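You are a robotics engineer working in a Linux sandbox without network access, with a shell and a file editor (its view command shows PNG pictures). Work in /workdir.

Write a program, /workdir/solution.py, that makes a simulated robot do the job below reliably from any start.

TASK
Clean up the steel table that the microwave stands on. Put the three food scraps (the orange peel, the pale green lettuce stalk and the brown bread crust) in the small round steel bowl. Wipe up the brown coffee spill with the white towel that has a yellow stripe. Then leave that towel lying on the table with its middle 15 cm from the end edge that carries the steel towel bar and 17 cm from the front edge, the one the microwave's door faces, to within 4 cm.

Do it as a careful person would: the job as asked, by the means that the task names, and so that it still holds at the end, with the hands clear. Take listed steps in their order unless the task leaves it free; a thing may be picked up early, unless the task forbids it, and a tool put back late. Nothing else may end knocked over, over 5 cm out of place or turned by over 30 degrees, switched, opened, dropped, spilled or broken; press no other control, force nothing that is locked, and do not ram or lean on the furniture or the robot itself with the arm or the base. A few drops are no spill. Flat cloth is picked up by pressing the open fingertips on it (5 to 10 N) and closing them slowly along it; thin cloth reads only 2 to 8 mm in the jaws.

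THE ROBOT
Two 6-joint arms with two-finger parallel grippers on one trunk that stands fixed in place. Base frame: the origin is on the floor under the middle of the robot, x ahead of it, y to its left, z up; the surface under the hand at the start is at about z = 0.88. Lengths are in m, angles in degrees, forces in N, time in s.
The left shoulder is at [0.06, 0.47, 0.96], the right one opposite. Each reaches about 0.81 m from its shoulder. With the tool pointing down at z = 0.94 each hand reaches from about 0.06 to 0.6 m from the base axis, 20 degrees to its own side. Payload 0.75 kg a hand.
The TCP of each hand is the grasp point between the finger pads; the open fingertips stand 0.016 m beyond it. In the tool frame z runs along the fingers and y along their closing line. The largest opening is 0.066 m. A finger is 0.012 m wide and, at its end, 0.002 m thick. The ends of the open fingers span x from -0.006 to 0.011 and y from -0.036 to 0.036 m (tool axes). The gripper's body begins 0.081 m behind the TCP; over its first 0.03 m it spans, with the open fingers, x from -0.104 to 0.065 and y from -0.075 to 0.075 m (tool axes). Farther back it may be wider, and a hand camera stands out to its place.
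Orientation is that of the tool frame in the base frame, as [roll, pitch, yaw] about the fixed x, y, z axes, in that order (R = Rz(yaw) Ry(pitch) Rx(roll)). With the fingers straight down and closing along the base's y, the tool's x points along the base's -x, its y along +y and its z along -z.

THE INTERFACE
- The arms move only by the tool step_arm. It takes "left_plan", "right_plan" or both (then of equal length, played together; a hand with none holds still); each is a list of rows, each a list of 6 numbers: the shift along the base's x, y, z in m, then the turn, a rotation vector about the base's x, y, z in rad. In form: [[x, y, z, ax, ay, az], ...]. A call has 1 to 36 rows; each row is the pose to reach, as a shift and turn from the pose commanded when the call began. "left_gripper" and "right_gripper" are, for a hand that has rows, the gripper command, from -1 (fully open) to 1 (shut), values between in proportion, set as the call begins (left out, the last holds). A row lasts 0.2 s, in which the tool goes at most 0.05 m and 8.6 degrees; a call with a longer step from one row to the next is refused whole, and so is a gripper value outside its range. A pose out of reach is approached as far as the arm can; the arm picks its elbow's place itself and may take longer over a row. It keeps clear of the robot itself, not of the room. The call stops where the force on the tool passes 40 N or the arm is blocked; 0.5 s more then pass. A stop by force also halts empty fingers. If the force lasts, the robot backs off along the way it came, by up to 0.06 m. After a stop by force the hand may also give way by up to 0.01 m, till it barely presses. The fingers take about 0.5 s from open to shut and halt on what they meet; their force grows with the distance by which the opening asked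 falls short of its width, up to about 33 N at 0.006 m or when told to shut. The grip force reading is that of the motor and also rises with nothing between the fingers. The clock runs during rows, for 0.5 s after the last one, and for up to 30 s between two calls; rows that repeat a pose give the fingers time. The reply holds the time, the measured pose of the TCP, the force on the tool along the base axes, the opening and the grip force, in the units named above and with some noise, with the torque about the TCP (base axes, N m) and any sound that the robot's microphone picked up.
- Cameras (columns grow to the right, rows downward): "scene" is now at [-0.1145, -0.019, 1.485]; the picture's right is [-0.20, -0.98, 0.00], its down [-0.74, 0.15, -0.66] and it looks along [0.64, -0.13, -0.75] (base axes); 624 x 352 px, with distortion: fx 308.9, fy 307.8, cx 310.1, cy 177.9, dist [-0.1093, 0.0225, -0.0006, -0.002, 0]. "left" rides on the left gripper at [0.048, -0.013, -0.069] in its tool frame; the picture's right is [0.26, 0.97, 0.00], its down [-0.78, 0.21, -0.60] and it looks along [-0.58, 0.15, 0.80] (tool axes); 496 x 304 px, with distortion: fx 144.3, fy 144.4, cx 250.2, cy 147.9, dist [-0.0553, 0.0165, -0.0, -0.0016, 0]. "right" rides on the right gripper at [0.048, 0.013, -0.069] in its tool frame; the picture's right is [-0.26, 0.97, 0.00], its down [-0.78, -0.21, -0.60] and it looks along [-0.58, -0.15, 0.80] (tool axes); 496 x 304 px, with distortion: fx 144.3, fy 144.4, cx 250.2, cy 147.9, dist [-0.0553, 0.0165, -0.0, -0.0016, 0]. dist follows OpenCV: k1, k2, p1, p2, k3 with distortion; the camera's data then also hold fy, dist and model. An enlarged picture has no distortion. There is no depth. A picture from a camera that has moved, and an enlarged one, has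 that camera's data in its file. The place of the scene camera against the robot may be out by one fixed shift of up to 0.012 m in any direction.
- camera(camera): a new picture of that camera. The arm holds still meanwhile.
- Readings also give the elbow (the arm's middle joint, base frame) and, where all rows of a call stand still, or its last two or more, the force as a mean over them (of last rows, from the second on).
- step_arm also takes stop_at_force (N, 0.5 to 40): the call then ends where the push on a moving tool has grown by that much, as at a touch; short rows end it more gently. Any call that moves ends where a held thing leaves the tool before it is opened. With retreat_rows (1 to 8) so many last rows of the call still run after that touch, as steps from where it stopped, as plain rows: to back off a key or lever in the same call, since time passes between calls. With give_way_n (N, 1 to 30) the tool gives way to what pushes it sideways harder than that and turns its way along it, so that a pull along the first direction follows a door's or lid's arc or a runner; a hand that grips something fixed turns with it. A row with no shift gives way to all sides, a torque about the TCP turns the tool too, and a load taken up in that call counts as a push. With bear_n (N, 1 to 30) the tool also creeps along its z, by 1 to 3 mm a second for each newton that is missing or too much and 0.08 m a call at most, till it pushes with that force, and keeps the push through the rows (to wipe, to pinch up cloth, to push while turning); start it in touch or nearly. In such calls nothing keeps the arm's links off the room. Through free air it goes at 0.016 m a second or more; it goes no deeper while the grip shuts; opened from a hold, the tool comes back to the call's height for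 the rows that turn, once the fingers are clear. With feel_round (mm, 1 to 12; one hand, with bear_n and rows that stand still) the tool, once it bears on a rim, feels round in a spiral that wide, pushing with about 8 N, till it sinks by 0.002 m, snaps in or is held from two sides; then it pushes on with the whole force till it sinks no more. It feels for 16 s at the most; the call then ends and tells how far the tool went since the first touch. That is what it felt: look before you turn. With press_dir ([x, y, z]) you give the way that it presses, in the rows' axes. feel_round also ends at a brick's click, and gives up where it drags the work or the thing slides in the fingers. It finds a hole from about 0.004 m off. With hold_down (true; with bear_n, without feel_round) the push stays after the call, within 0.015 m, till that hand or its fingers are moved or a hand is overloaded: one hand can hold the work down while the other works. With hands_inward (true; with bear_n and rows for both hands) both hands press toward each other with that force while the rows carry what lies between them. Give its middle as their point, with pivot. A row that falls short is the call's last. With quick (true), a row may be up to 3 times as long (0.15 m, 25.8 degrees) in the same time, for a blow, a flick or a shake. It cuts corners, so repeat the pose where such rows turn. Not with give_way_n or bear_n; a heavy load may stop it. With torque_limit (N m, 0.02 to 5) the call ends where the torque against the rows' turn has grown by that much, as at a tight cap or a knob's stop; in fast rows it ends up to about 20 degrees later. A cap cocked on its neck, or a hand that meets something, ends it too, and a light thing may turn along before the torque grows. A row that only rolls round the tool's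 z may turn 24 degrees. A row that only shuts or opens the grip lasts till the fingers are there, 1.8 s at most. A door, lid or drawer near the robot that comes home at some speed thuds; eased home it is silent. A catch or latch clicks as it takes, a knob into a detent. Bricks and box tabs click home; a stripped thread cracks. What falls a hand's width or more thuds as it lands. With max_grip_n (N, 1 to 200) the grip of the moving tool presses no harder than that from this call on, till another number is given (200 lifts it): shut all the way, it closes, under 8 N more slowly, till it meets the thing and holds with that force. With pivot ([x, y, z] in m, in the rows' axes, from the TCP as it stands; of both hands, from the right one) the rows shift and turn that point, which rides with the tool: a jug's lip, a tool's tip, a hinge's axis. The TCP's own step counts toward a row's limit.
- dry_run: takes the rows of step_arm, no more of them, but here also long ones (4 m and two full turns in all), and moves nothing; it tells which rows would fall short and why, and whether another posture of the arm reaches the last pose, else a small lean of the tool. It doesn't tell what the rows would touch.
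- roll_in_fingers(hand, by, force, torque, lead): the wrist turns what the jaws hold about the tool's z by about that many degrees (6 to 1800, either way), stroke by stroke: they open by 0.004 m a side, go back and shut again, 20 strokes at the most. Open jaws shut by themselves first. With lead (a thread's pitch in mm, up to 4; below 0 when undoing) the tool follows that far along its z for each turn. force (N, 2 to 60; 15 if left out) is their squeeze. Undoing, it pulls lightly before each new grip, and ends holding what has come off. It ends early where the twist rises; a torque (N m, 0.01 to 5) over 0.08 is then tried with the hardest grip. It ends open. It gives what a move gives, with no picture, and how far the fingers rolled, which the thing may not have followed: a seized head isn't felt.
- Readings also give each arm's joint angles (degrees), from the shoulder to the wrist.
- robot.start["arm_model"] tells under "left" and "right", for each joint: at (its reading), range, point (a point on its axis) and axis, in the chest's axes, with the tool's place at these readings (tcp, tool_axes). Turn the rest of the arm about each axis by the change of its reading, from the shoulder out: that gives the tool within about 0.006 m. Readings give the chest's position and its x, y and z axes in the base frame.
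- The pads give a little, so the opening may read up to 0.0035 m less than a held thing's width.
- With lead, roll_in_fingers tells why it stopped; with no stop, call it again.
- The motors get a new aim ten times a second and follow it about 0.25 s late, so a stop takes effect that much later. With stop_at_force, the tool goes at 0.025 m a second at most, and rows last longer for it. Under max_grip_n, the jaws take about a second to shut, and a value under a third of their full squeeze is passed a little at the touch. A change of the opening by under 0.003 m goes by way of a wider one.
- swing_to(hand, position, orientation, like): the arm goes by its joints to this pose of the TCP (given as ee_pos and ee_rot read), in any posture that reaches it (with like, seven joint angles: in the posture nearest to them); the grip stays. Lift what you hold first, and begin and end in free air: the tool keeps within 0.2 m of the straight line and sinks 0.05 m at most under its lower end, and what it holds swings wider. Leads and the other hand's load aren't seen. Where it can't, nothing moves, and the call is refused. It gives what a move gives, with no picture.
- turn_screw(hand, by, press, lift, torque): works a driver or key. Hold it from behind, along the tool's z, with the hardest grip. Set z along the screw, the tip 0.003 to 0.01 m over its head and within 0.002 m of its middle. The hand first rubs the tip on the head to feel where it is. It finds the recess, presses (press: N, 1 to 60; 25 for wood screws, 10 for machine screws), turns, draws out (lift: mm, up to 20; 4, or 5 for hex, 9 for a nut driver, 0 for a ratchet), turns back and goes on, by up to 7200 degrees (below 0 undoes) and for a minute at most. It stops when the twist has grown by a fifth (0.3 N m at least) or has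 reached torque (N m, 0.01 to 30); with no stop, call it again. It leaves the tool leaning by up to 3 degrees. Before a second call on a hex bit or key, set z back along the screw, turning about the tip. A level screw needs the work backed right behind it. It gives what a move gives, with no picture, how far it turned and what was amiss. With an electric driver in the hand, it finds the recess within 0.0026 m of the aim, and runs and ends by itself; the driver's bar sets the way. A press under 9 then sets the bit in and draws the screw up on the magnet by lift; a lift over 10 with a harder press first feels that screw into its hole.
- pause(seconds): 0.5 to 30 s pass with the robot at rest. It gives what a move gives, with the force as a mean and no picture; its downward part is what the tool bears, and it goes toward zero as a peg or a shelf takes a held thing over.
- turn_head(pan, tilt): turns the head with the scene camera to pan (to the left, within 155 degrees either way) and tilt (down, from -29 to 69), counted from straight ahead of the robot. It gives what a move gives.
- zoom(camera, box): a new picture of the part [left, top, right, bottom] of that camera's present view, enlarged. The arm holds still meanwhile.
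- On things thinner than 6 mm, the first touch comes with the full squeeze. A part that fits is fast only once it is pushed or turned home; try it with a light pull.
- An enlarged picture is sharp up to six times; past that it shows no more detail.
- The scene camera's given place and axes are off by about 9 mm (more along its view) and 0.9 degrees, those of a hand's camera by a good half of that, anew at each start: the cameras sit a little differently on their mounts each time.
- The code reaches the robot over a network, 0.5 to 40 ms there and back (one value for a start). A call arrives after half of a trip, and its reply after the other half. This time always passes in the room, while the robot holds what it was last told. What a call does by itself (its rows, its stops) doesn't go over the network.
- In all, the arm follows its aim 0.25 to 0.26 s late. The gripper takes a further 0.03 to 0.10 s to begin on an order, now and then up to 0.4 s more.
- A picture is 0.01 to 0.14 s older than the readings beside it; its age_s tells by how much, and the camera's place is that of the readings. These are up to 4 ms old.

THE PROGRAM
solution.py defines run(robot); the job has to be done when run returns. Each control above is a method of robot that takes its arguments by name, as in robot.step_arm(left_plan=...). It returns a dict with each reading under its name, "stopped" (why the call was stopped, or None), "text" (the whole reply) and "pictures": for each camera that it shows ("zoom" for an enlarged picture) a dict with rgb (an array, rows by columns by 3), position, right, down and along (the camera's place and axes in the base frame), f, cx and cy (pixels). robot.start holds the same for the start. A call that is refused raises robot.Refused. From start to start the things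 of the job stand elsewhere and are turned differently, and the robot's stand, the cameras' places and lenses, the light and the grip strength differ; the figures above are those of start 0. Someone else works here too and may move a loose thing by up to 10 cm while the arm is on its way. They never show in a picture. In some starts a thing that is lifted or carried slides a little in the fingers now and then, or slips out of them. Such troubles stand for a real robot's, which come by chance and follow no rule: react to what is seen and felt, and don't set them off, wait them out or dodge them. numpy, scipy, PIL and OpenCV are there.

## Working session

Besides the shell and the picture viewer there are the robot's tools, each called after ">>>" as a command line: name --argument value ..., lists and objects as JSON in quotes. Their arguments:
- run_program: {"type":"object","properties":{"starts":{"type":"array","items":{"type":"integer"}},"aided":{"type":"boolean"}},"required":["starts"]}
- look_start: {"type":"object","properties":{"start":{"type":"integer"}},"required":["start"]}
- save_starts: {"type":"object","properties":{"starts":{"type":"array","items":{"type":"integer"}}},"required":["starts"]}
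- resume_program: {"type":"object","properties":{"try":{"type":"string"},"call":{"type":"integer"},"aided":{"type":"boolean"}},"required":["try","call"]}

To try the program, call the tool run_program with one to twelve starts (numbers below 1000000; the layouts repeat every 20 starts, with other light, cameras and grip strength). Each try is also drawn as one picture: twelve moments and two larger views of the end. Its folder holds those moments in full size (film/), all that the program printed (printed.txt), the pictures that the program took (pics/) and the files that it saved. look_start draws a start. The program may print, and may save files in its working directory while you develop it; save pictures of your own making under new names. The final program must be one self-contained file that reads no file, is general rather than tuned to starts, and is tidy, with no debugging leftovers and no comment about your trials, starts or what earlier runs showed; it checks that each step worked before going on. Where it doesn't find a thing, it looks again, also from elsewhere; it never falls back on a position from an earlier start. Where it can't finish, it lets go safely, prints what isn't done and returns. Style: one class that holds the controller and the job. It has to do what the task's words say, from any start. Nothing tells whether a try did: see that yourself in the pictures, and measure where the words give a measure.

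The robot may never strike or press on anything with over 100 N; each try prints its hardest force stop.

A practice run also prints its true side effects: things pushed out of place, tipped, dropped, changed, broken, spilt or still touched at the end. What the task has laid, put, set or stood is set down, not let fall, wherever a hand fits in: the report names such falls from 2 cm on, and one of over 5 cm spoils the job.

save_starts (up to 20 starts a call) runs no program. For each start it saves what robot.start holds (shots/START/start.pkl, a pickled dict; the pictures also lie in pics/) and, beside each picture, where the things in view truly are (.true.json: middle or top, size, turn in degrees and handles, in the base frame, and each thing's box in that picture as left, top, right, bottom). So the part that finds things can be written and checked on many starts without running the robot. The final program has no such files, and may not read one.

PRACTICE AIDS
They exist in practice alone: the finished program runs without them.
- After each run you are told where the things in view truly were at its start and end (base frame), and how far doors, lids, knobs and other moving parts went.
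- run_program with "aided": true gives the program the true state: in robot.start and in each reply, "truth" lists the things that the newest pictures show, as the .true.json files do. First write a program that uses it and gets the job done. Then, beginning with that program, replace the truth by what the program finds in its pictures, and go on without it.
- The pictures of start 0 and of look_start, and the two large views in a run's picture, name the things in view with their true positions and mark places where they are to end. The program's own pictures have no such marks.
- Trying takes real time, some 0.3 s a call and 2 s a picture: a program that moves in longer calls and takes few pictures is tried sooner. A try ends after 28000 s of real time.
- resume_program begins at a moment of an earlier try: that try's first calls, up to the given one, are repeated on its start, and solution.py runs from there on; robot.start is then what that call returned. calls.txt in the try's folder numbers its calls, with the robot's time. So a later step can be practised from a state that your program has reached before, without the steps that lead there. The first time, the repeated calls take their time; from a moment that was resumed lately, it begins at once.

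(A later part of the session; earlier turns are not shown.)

```bash
cd /workdir && sed -n 1,520p solution.py
```

```text
"""Clean the microwave's table: scraps into the bowl, wipe up the spill, lay the towel down."""
import itertools

import cv2
import numpy as np
from scipy.spatial.transform import Rotation

# Places on the table are (u, v): u from the end edge with the towel bar, v from the front edge.
# A hand's pose is (x, y, z, heading, lean): the fingers lean toward the heading, in degrees,
# and close across it.
TABLE_Z = 0.88
TABLE_SIZE = (0.84, 0.76)
# The table's edges are rounded, so that its flat top, from which u and v count, ends a little inside them.
TOWEL_GOAL = np.array([0.15, 0.17]) - [0.008, 0.002]
TOWEL_SIZE = np.array([0.18, 0.152])
TOWEL_HEIGHT, STRIPE_TO_MIDDLE = 0.005, 0.069
BOWL_RADIUS, BOWL_HEIGHT = 0.069, 0.051
SCRAP_COUNT, SCRAP_HEIGHT, SCRAP_ROUNDING = 3, 0.016, 0.004
DISPLAY_Z = 1.11
# The space past the table's far end, where other things stand: corners (u, v, z) of a box.
BEYOND = np.array([[TABLE_SIZE[0] + 0.05, 0.1, 0.0], [2.0, 1.0, 1.12]])
# The microwave's body and handle, and its dial and buttons: corners (u, v, z) of boxes, from its display.
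MICROWAVE = np.array([[[-0.052, 0.0, 0.0], [0.44, 0.4, 1.18]], [[0.074, -0.046, 0.94], [0.094, 0.0, 1.125]]])
CONTROLS = np.array([[[-0.022, -0.02, 1.015], [0.022, 0.0, 1.06]], [[-0.037, -0.005, 0.918], [0.037, 0.0, 0.94]]])

HANDS = ("left", "right")
UPPER_ARM, FOREARM, WRIST_TO_TCP = 0.306, 0.3, 0.2
# Shoulder and elbow trail their aims, in degrees per metre of reach: by weight, and by friction.
SAG_FROM, SAG, FRICTION_LAG = np.array([0.35, 0.42]), np.array([1.3, 4.5]), np.array([1.9, 1.3])
# How far the hand yields to a newton from below, per square metre of reach.
YIELD = 0.0067
# How far the joints' readings may be off, from the base to the wrist.
OFFSET_SPREAD = np.radians([0.7, 0.1, 0.1, 3.0, 3.0, 3.0])
FULL_OPENING, RIM_OPENING, THINNEST_HOLD, LIGHT_GRIP = 0.066, 0.042, 0.007, 15
# Ways to pinch the towel, one after the other: push in N, roll in degrees, shift along and across the heading.
PINCHES = ((8, 0, 0, 0), (10, 0, 0.012, 0.005), (10, 0, -0.01, -0.008), (10, -1.5, 0.012, -0.008),
           (10, 1.5, -0.01, 0.008))
UP, DOWN = np.array([0.0, 0.0, 1.0, 0.0, 0.0]), [0.0, 0.0, -1.0]
HOVER, CARRY_Z, SEARCH_Z, PARK_Z, PARK_RADIUS = 0.035, 0.975, 1.02, 1.17, 0.25
# Balls (x, y, z, radius) in tool axes that fill one shut finger, which widens to its root, and the gripper's body.
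FINGER = np.array([[0.002 + side * x, y, z, radius] for side in (-1, 1) for x, y, z, radius in
                   ((0.006, 0.002, 0.014, 0.002), (0.006, 0.004, 0.0, 0.004), (0.008, 0.007, -0.016, 0.007),
                    (0.012, 0.013, -0.034, 0.011), (0.017, 0.018, -0.054, 0.013))])
BODY = np.array([[x, y, -0.098, 0.019] for x in (-0.017, 0.017) for y in (-0.058, -0.02, 0.02, 0.058)]
                + [[0.054, 0.0, -0.078, 0.014], [-0.087, 0.0, -0.115, 0.03], [-0.05, 0.0, -0.13, 0.03],
                   [0.0, 0.0, -0.145, 0.04], [0.0, 0.0, -0.2, 0.04]])
CAMERA_BALL = 8
# A shut finger's outline near its tip, in tool axes, as the hand's camera sees it.
FINGER_OUTLINE = np.array([[0.0135, 0.0084, -0.006], [0.009, 0.0, 0.014], [0.0, -0.0005, 0.014],
                           [-0.006, 0.0007, -0.006]])


class Trouble(Exception):
    """A step did not work."""


class TableCleaner:
    """Sees, plans, moves and does the job."""

    def __init__(self, robot):
        self.robot = robot
        self.readings = robot.start
        chest = np.array(robot.start["chest position"])
        self.shoulder = {hand: chest + robot.start["arm_model"][hand]["point"][1] for hand in HANDS}
        self.opening = dict.fromkeys(HANDS, FULL_OPENING)
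        self.load = dict.fromkeys(HANDS)
        self.parked = dict.fromkeys(HANDS, False)
        self.lead = {hand: np.zeros(2) for hand in HANDS}
        self.trend = {hand: np.zeros(2) for hand in HANDS}
        self.offsets = {hand: np.zeros(6) for hand in HANDS}
        self.edges = {hand: [] for hand in HANDS}
        self.mounts = {hand: (1.3, np.zeros(3)) for hand in HANDS}
        self.head_error = np.zeros(6)
        self.corner = self.axes = self.microwave = self.view = None
        self.bowl = self.bowl_home = self.towel = self.towel_side = self.spill = None
        self.scraps, self.in_bowl, self.failed_grasps, self.disputed = [], [], [], []
        self.lined_up, self.failed_drops = {}, dict.fromkeys(HANDS, 0)
        self.wanted_reach, self.wanted_room, self.delivered, self.failed_pinches = 0.045, 0.03, 0, 0

    # ------------------------------------------------------------------ picture geometry

    @staticmethod
    def unit(degrees):
        angle = np.radians(degrees)
        return np.stack([np.cos(angle), np.sin(angle)], axis=-1)

    @staticmethod
    def bearing(vector):
        return np.degrees(np.arctan2(vector[..., 1], vector[..., 0]))

    @staticmethod
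    def wrap(degrees, period=360):
        return (degrees + period / 2) % period - period / 2

    @staticmethod
    def at_height(xy, z):
        xy = np.asarray(xy, float)
        return np.concatenate([xy, np.broadcast_to(z, xy.shape[:-1])[..., None]], axis=-1)

    def to_base(self, uv):
        return self.corner + np.asarray(uv) @ self.axes

    def to_table(self, xy):
        return (np.asarray(xy)[..., :2] - self.corner) @ self.axes.T

    def on_table(self, xy, margin=0.0):
        uv = self.to_table(xy)
        return np.all((uv > margin) & (uv < np.array(TABLE_SIZE) - margin), axis=-1)

    @staticmethod
    def project(pic, points):
        """Pixels of points; those that the lens cannot see land far outside the picture."""
        d = points - pic["position"]
        depth = np.maximum(d @ pic["along"], 1e-3)
        x, y = d @ pic["right"] / depth, d @ pic["down"] / depth
        r2 = x * x + y * y
        k1, k2, p1, p2 = pic.get("dist", np.zeros(5))[:4]
        k = 1 + k1 * r2 + k2 * r2 * r2
        px = np.stack([pic["f"] * (x * k + 2 * p1 * x * y + p2 * (r2 + 2 * x * x)) + pic["cx"],
                       pic.get("fy", pic["f"]) * (y * k + p1 * (r2 + 2 * y * y) + 2 * p2 * x * y)
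                       + pic["cy"]], axis=-1)
        return np.clip(px, -2e4, 2e4)

    @staticmethod
    def rays(pic, pixels):
        lens = np.array([[pic["f"], 0, pic["cx"]], [0, pic.get("fy", pic["f"]), pic["cy"]], [0, 0, 1]])
        flat = cv2.undistortPoints(np.array(pixels, float).reshape(-1, 1, 2), lens,
                                   np.array(pic.get("dist", np.zeros(5)), float))[:, 0]
        return flat[:, :1] * pic["right"] + flat[:, 1:] * pic["down"] + pic["along"]

    def on_plane(self, pic, pixels, z):
        """Where the rays of pixels meet the level plane at z (far away if they never do)."""
        rays = self.rays(pic, pixels)
        reach = (z - pic["position"][2]) / np.minimum(rays[:, 2:], -1e-3)
        return pic["position"][:2] + rays[:, :2] * reach

    def sample(self, pic, image, xy, z):
        """The image's values at a grid of places on a level plane, and which of them it shows."""
        px = self.project(pic, self.at_height(xy, z)).astype(np.float32)
        height, width = image.shape[:2]
        seen = np.all((px > 1) & (px < [width - 2, height - 2]), axis=-1)
        return cv2.remap(image, px[..., 0], px[..., 1], cv2.INTER_LINEAR,
                         borderMode=cv2.BORDER_REPLICATE), seen

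    @staticmethod
    def grid(first, second):
        return np.stack(np.meshgrid(first, second), axis=-1)

    def outline_mask(self, pic, points):
        mask = np.zeros(pic["rgb"].shape[:2], np.uint8)
        hull = cv2.convexHull(self.project(pic, points).round().astype(np.int32))
        return cv2.fillConvexPoly(mask, hull, 1) > 0

    @staticmethod
    def smoothed(pic, sigma=0.8):
        return cv2.GaussianBlur(pic["rgb"].astype(np.float32), (0, 0), sigma)

    def balanced(self, pic):
        """Red, green and blue, with the colour cast taken out by way of the grey steel."""
        rgb = self.smoothed(pic)
        top, low = rgb.max(axis=2), rgb.min(axis=2)
        grey = (low > 0.7 * top) & (top > 70) & (top < 245)
        if grey.sum() > 500:
            cast = np.median(rgb[grey] / rgb[grey].mean(axis=1, keepdims=True), axis=0)
            rgb = rgb / np.clip(cast, 0.9, 1.1).astype(np.float32)
        return cv2.split(rgb)

    @staticmethod
    def blobs(mask, least):
        count, labels, stats, _ = cv2.connectedComponentsWithStats(mask.astype(np.uint8))
        return [labels == i for i in range(1, count) if stats[i, cv2.CC_STAT_AREA] >= least]

    @staticmethod
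    def opened(mask):
        return cv2.morphologyEx(mask.astype(np.uint8), cv2.MORPH_OPEN, np.ones((3, 3))) > 0

    @staticmethod
    def pixels_of(mask):
        return np.argwhere(mask)[:, ::-1].astype(float)

    def outline_on_plane(self, pic, mask, z):
        outlines = cv2.findContours(mask.astype(np.uint8), cv2.RETR_EXTERNAL, cv2.CHAIN_APPROX_NONE)[0]
        return self.on_plane(pic, max(outlines, key=len)[:, 0], z).astype(np.float32)

    # ------------------------------------------------------------------ calibration

    def sight_fingers(self, hand, pic):
        """Work out how a hand's camera is shifted on its mount, from the clearest view of the fingers so far."""
        start = self.robot.start
        frame = Rotation.from_euler("xyz", start[f"{hand}_ee_rot"], degrees=True).as_matrix()
        bright = np.log(self.smoothed(pic, 1).mean(axis=2) + 20)
        slopes = np.dstack([cv2.Sobel(bright, -1, 0, 1), -cv2.Sobel(bright, -1, 1, 0)])
        outline = np.linspace(FINGER_OUTLINE[:-1], FINGER_OUTLINE[1:], 8, endpoint=False, axis=1).reshape(-1, 3)
        outline[:, 1] += self.reading(hand, "grip_width") / 2

        def fits(shifts, side):
            points = start[f"{hand}_ee_pos"] + (outline * [1, side, 1] - shifts[:, None]) @ frame.T
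            px = self.project(start["pictures"][hand], points).astype(np.float32)
            along = np.gradient(px, axis=1)
            outward = side * (cv2.remap(slopes, px, None, cv2.INTER_LINEAR) * along).sum(axis=-1)
            return np.tanh(outward / np.linalg.norm(along, axis=-1) / 2).mean(axis=1)

        shift = np.zeros(3)
        for step in (0.0015, 0.0003):
            shifts = shift + step * np.column_stack(self.combinations(*[np.arange(-9, 10)] * 3))
            scores = fits(shifts, 1) + fits(shifts, -1)
            shift = shifts[scores.argmax()]
        if scores.max() > self.mounts[hand][0]:
            self.mounts[hand] = scores.max(), shift

    def find_edges(self, pic, hand=None):
        """Straight edges as pairs of rays to their ends, leaving out those of a hand's own fingers."""
        scale = 260 if hand else 1.5 * pic["f"]
        middle = np.array([500, 320])
        flat = (self.grid(*map(np.arange, 2 * middle)) - middle) / scale
        frame = np.array([pic["right"], pic["down"]])
        px = self.project(pic, pic["position"] + flat @ frame + pic["along"]).astype(np.float32)
        grey = np.sqrt(255 * pic["rgb"].mean(axis=2, dtype=np.float32))
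        straightened = cv2.remap(grey, px, None, cv2.INTER_CUBIC, borderMode=cv2.BORDER_REPLICATE)
        lines = cv2.createLineSegmentDetector(cv2.LSD_REFINE_STD, 0.6).detect(np.uint8(straightened.clip(0, 255)))[0]
        ends = (np.reshape([] if lines is None else lines, (-1, 2, 2)) - middle) / scale
        rays = ends @ frame + pic["along"]
        px = self.project(pic, pic["position"] + rays.mean(axis=1))
        keep = np.all((px > 3) & (px < np.array(grey.shape[::-1]) - 4), axis=1)
        keep &= np.linalg.norm(ends[:, 0] - ends[:, 1], axis=1) > 22 / scale
        if hand:
            x, y = (ends.mean(axis=1) * [1 if hand == "left" else -1, 1]).T
            keep &= ~((x < -0.32 - 0.33 * y) & (y > -0.45)) & ~((x > 0.25 + 0.1 * y) & (y > 0.3 * x - 0.39))
        return rays[keep] / np.linalg.norm(rays[keep], axis=-1, keepdims=True)

    def fit_angles(self, views, spread):
        """The turns about given axes that make the edges of (edges, axes) views run along the table or upright."""
        rays = np.concatenate([edges for edges, _ in views])
        turns = np.concatenate([np.broadcast_to(axes, (len(edges), *axes.shape)) for edges, axes in views])
        directions = np.vstack([self.at_height(self.axes, 0.0), UP[:3]])
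        normals = np.cross(rays[:, 0], rays[:, 1])
        length = np.linalg.norm(normals, axis=1, keepdims=True)
        normals, noise = normals / length, 0.005 + 0.0012 / length
        scale = noise * np.sqrt(np.maximum(1 - (rays.mean(axis=1) @ directions.T) ** 2, 0.06))

        def misfits(angles):
            turned = Rotation.from_rotvec(angles @ turns).apply(normals)
            slopes = np.cross(turned[:, None], directions) @ turns.transpose(0, 2, 1)
            return turned @ directions.T / scale, slopes / scale[..., None]

        misfit, slopes = misfits(np.zeros(len(spread)))
        longest = np.argsort(-length[:, 0])[:300]
        trials = np.array(list(itertools.product(*[np.linspace(-2.7, 2.7, 19) * wide if wide > 0.015 else [0]
                                                   for wide in spread])))
        off = abs(misfit[longest, :, None] + slopes[longest] @ trials.T).min(axis=1) / (1 + 0.008 / noise[longest])
        votes = (np.exp(-off ** 2 / 2) * length[longest]).sum(axis=0) - 0.03 * ((trials / spread) ** 2).sum(axis=1)
        angles = trials[votes.argmax()]
        for tolerance in (3, 2.5, 2, 1.5, 1.5, 1.5):
            misfit, slopes = misfits(angles)
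            nearest = np.arange(len(rays)), abs(misfit).argmin(axis=1)
            weighted = slopes[nearest].T / (1 + (misfit[nearest] / tolerance) ** 2) ** 2 / len(views) ** 0.5
            angles = angles - np.linalg.solve(weighted @ slopes[nearest] + np.diag(spread ** -2),
                                              weighted @ misfit[nearest] + angles / spread ** 2)
        return angles

    @staticmethod
    def corrected(pic, error, pivot):
        """The picture with its camera shifted, and turned about a pivot."""
        turn = Rotation.from_rotvec(error[3:])
        return dict(pic, position=pivot + turn.apply(pic["position"] - pivot) + error[:3],
                    **{axis: turn.apply(np.array(pic[axis])) for axis in ("right", "down", "along")})

    # ------------------------------------------------------------------ table and microwave

    def find_displays(self, pic):
        """Rays to light blue digits on black within the robot's surroundings."""
        red, green, blue = cv2.split(self.smoothed(pic, 1.2))
        lit = (np.minimum(green, blue) - red > 18) & (green > 0.8 * blue) & (green > 70)
        found = []
        for blob in self.blobs(cv2.dilate(lit.astype(np.uint8), np.ones((7, 7))), 80):
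            around = cv2.dilate(blob.astype(np.uint8), np.ones((7, 7))) > blob
            pixel = self.pixels_of(blob & lit).mean(axis=0)
            place = self.on_plane(pic, pixel, DISPLAY_Z)[0]
            if np.median(green[around]) < 60 and np.linalg.norm(place) < 1.5:
                found.append((place, self.rays(pic, pixel)[0]))
        return found

    def find_table(self, pic):
        """Fit the front and end edges of a bright top around the microwave's display."""
        steel = np.log(self.smoothed(pic).min(axis=2) + 10)
        us, vs = np.arange(-0.75, 0.75, 0.01), np.arange(-0.65, 0.55, 0.01)
        corners = self.grid(us, vs)
        plausible = np.all(corners < -0.18, axis=-1)
        best = (0.85, None, None)
        for (anchor, _), turn in itertools.product(self.find_displays(pic), range(0, 360, 2)):
            axes = self.unit(np.array([turn + 90, turn]))
            if anchor @ axes[1] < 0.2:
                continue
            view, seen = self.sample(pic, steel, anchor + corners @ axes, TABLE_Z)
            across = np.clip(np.roll(view, -1, 1) - np.roll(view, 1, 1), -0.7, 0.7) * seen
            inward = np.clip(np.roll(view, -1, 0) - np.roll(view, 1, 0), -0.7, 0.7) * seen
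            front = cv2.blur(inward, (70, 1), anchor=(0, 0))
            end = cv2.blur(across, (1, 55), anchor=(0, 0))
            top = cv2.blur(view, (70, 15), anchor=(0, 0))
            score = (front + end + 0.5 * np.minimum(top - 4.6, 0.2)) * plausible
            at = np.unravel_index(score.argmax(), score.shape)
            if score[at] > best[0]:
                best = (score[at], anchor + corners[at] @ axes, axes)
        if best[1] is not None:
            self.corner, self.axes = best[1:]
        return best[1] is not None

    def refine_table(self, pic):
        """Lay both edges exactly on the step from the bright top to what lies around it."""
        steel = np.log(self.smoothed(pic).min(axis=2) + 10)
        offsets = np.arange(-0.03, 0.03, 0.001)
        strips = (self.grid(np.arange(0.03, 0.7, 0.005), offsets),
                  self.grid(np.arange(0.03, 0.45, 0.005), offsets)[..., ::-1])
        best = None
        for turn in self.bearing(self.axes[1]) + np.arange(-3, 3.1, 0.25):
            axes = self.unit(np.array([turn + 90, turn]))
            score, shift = 0, []
            for strip in strips:
                view, seen = self.sample(pic, steel, self.corner + strip @ axes, TABLE_Z)
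                steps = (np.clip(view[6:] - view[:-6], -1, 1) * seen[3:-3]).mean(axis=1)
                score += steps.max()
                shift.append(offsets[3 + steps.argmax()])
            if best is None or score > best[0]:
                best = (score, self.corner + np.array(shift[::-1]) @ axes, axes)
        self.corner, self.axes = best[1:]

    def find_microwave(self, wide, close):
        """The (u, v) of the display on the microwave's front, from the front's black lower edge."""
        displays = [d for d in self.find_displays(wide) if self.on_table(d[0])]
        if not displays:
            return None
        place, ray = displays[0]
        u, v = self.to_table(place)
        vs = np.arange(v - 0.05, v + 0.05, 0.001)
        strip = self.to_base(self.grid(np.arange(u, u + 0.35, 0.005), vs))
        view, seen = self.sample(close, np.log(self.smoothed(close).mean(axis=2) + 5), strip, TABLE_Z + 0.005)
        steps = (np.clip(view[:-10] - view[10:], -1, 1) * seen[5:-5]).mean(axis=1)
        front = vs[5 + steps.argmax()]
        along = self.axes @ ray[:2]
        return np.array([u + (front - v) * along[0] / along[1], front])

    # ------------------------------------------------------------------ loose things

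    def find_bowl(self, pic, near, span):
        """The middle of the bowl's rim within span of a place, and how much of the rim shows."""
        step = 0.002
        count = int((span + BOWL_RADIUS) / step) + 4
        offsets = self.grid(*[np.arange(-count, count + 1) * step] * 2)
        size = int(BOWL_RADIUS / step) + 3
        spokes = offsets[count - size:count + size + 1, count - size:count + size + 1] @ [1, 1j]
        ring = np.exp(-((abs(spokes) - BOWL_RADIUS) / step) ** 2 / 2)
        ring = ring / ring.sum() * np.exp(2j * np.angle(spokes))
        bright = np.log(self.smoothed(pic, 0.6).mean(axis=2) + 20)
        view, seen = self.sample(pic, bright, near + offsets, TABLE_Z + BOWL_HEIGHT)
        slope = cv2.Sobel(view, cv2.CV_64F, 1, 0) + 1j * cv2.Sobel(view, cv2.CV_64F, 0, 1)
        edges = slope ** 2 / (abs(slope) ** 2 + 0.3 ** 2) * seen
        score = cv2.filter2D(edges.real, -1, ring.real) + cv2.filter2D(edges.imag, -1, ring.imag)
        score *= (np.linalg.norm(offsets, axis=-1) < span) & self.on_table(near + offsets)
        at = np.unravel_index(score.argmax(), score.shape)
        return near + offsets[at], score[at]

    def bowl_mask(self, pic, bowl):
        circle = self.unit(np.arange(0, 360, 10))
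        return self.outline_mask(pic, np.vstack([
            self.at_height(bowl + (BOWL_RADIUS + 0.003) * circle, TABLE_Z + BOWL_HEIGHT),
            self.at_height(bowl + 0.058 * circle, TABLE_Z + 0.02),
            self.at_height(bowl + 0.04 * circle, TABLE_Z)]))

    def food_colours(self, pic):
        """Masks of pale green and of orange to brown."""
        red, green, blue = self.balanced(pic)
        yellow = (green - blue) / (green + 15)
        bleached = (green > 0.88 * green.max()) & (2 * green - red - blue > 0.08 * green) & (green > red)
        pale_green = (green > 0.97 * red) & (yellow > 0.17) & (green > 40) | bleached
        warm = ((yellow > 0.27) & (green <= 0.97 * red) & (green > 0.52 * red) & (red > 50)
                & (green - blue > 0.7 * (red - green)))
        return pale_green, warm

    def find_scraps(self, pic, hidden=False):
        """Scraps as rectangles around their lit tops, outside the hidden part of the picture."""
        red, green, blue = self.balanced(pic)
        hidden = np.broadcast_to(hidden, red.shape)
        cut = cv2.dilate(np.pad(hidden, 1, constant_values=True).astype(np.uint8), np.ones((5, 5)))[1:-1, 1:-1] > 0
        pale_green, warm = self.food_colours(pic)
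        found = []
        for mask, shade in itertools.product((pale_green | warm, pale_green, warm), (0.62, 0.3, 0.8)):
            for blob in self.blobs(self.opened(mask & ~hidden), 40):
                top = self.opened(blob & (green > shade * np.percentile(green[blob], 75)))
                if top.sum() < 30:
                    continue
                outline = self.outline_on_plane(pic, top, TABLE_Z + SCRAP_HEIGHT - 0.003)
                middle, size, turn = cv2.minAreaRect(outline)
                pallor = np.median(blue[top] / (green[top] + 1))
                stripe = pallor < 0.27 and np.median(green[top] / red[top]) > 0.85
                if (self.on_table(middle, -0.02) and not stripe and 0.01 < min(size) < 0.055
                        and 0.024 < max(size) < 0.075 and cv2.contourArea(outline) > 0.68 * size[0] * size[1]
                        and all(np.linalg.norm(other["xy"] - middle) > 0.022 for other in found)):
                    found.append({"xy": np.array(middle), "turn": turn + 90 * (size[1] > size[0]),
                                  "size": np.sort(size)[::-1] + 0.002, "whole": not (blob & cut).any(),
                                  "whitish": pallor > 0.84})
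        return found

    @staticmethod
    def strip_through(places):
        """The length and middle of a strip of places, and the directions along and across it."""
        along, across = np.linalg.eigh(np.cov(places.T))[1].T[::-1]
        middle = places.mean(axis=0)
        ends = np.percentile((places - middle) @ along, [0.5, 99.5])
        return ends[1] - ends[0], middle + along * ends.mean(), along, across

    def find_stripe(self, pic):
        """The longest yellow strip on the table, with the pieces that ripples and folds have cut off from it."""
        red, green, blue = self.balanced(pic)
        yellow = (blue < 0.36 * green) & (green > 0.76 * red) & (green < 1.1 * red) & (green > 70)
        pieces = [self.on_plane(pic, self.pixels_of(blob & yellow), TABLE_Z + 0.007)
                  for blob in self.blobs(cv2.dilate(yellow.astype(np.uint8), np.ones((5, 5))), 60)]
        strips = [(self.strip_through(piece), piece) for piece in pieces if self.on_table(piece.mean(axis=0), -0.02)]
        strips = [(strip, piece) for strip, piece in strips if strip[0] < 0.3]
        if not strips:
            return None
        length, middle, along, across = max((strip for strip, _ in strips), key=lambda strip: strip[0])
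        aside, least = (0.035, 0.08) if length > 0.065 else (TOWEL_SIZE[0], 0.14)
        reach = [max(TOWEL_SIZE[0] + 0.02 - length / 2, length / 2), aside]
        stripe = self.strip_through(np.vstack([
            piece for _, piece in strips
            if np.all(np.percentile(abs((piece - middle) @ np.array([along, across]).T), 80, axis=0) < reach)]))
        return stripe if least < stripe[0] < max(length, TOWEL_SIZE[0]) + 0.04 else None

    def find_towel(self, pic):
        """The towel's middle and turn, from its stripe and the side on which the cloth lies."""
        stripe = self.find_stripe(pic)
        if stripe is None:
            return None
        _, middle, along, across = stripe
        white = np.min(self.balanced(pic), axis=0)

        def likeness(side):
            patch = self.grid(np.linspace(-0.06, 0.06, 15), np.linspace(0.025, 0.125, 15))
            places = middle + patch @ np.array([along, side * across])
            view, seen = self.sample(pic, white, places, TABLE_Z + 0.005)
            level = np.percentile(view * seen * self.on_table(places), [15, 85])
            known = self.towel_side is not None and side * across @ self.towel_side > 0.5
            return known, 2 * level[0] - level[1]

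        self.towel_side = inward = max((1, -1), key=likeness) * across
        return {"xy": middle + STRIPE_TO_MIDDLE * inward, "turn": self.bearing(along), "inward": inward,
                "size": TOWEL_SIZE}

    def find_spill(self, pic):
        """The outline, in (u, v), of the largest dark brown patch on the table."""
        red, green, blue = self.balanced(pic)
        brown = (blue < 0.3 * red - 1) & (green < 0.6 * red) & (red > 12)
        best = (0.0006, None)
        for blob in self.blobs(self.opened(brown), 60):
            places = self.on_plane(pic, self.pixels_of(blob), TABLE_Z).astype(np.float32)
            outline = cv2.convexHull(places)[:, 0]
            area = cv2.contourArea(outline)
            if self.on_table(outline).all() and best[0] < area < 0.03:
                best = (area, self.to_table(outline))
        return best[1]

    # ------------------------------------------------------------------ the arm among the things

    def tool_axes(self, poses):
        """The tool's x, y and z axes as rows."""
        ahead, lean = self.unit(poses[..., 3]), np.radians(poses[..., 4:])
        return np.stack([np.concatenate([-ahead * np.cos(lean), -np.sin(lean)], axis=-1),
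                         self.at_height(self.unit(poses[..., 3] + 90), 0.0),
                         np.concatenate([ahead * np.sin(lean), -np.cos(lean)], axis=-1)], axis=-2)

    def azimuth(self, hand, places):
        return self.bearing(places[..., :2] - self.shoulder[hand][:2])

    def unwound(self, hand, poses):
        """The poses with their headings within half a turn of the arm's own direction."""
        poses, azimuth = np.array(poses, float), self.azimuth(hand, poses)
        poses[..., 3] = azimuth + self.wrap(poses[..., 3] - azimuth)
        return poses

    def limbs(self, hand, poses):
        """The directions of upper arm, forearm and fingers."""
        fingers = self.tool_axes(poses)[..., 2, :]
        wrist = poses[..., :3] - WRIST_TO_TCP * fingers - self.shoulder[hand]
        span = np.linalg.norm(wrist, axis=-1)
        slope = np.arcsin(wrist[..., 2] / span) + np.arccos(
            np.clip((UPPER_ARM ** 2 + span ** 2 - FOREARM ** 2) / (2 * UPPER_ARM * span), -1, 1))
        upper = self.at_height(self.unit(self.bearing(wrist)) * np.cos(slope)[..., None], np.sin(slope))
        return upper, (wrist - UPPER_ARM * upper) / FOREARM, fingers

    def jacobian(self, hand, poses):
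        """For each joint from the base to the wrist, the shift and turn of the tool per rad."""
        upper, fore, fingers = self.limbs(hand, poses)
        from_wrist = WRIST_TO_TCP * fingers
        from_elbow = from_wrist + FOREARM * fore
        from_shoulder = from_elbow + UPPER_ARM * upper
        side = self.at_height(self.unit(self.bearing(from_shoulder - from_wrist) - 90), 0.0)
        bend = np.cross(fore, fingers)
        bend /= np.linalg.norm(bend, axis=-1, keepdims=True) + 1e-9
        axes = np.stack([np.broadcast_to(UP[:3], side.shape), side, side, fore, bend, fingers], axis=-2)
        levers = np.stack([from_shoulder, from_shoulder, from_elbow, from_wrist, from_wrist, from_wrist], axis=-2)
        return np.concatenate([np.cross(axes, levers), axes], axis=-1)

    def spare_reach(self, hand, poses):
        """How much farther the arm could stretch; below zero where a joint would pass its range."""
        upper, fore, fingers = self.limbs(hand, poses)
        wrist = UPPER_ARM * upper + FOREARM * fore
        pitch = np.degrees(np.arccos(np.clip(np.sum(fore * fingers, axis=-1), -1, 1)))
        twist = self.wrap(poses[..., 3] - self.bearing(wrist))
        within = ((upper[..., 2] > 0.17) & (pitch > 15) & (pitch < 121) & (abs(twist) < 125)
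                  & (np.hypot(wrist[..., 0], wrist[..., 1]) > 0.17))
        return np.where(within, UPPER_ARM + FOREARM - 0.004 - np.linalg.norm(wrist, axis=-1), -1.0)

    def balls(self, poses, shape):
        """Middles and radii of balls that ride with the tool."""
        return poses[..., None, :3] + shape[:, :3] @ self.tool_axes(poses), shape[:, 3]

    @staticmethod
    def finger_shape(opening):
        finger = FINGER + [0, opening / 2, 0, 0]
        return np.vstack([finger, finger * [1, -1, 1, 1]])
```

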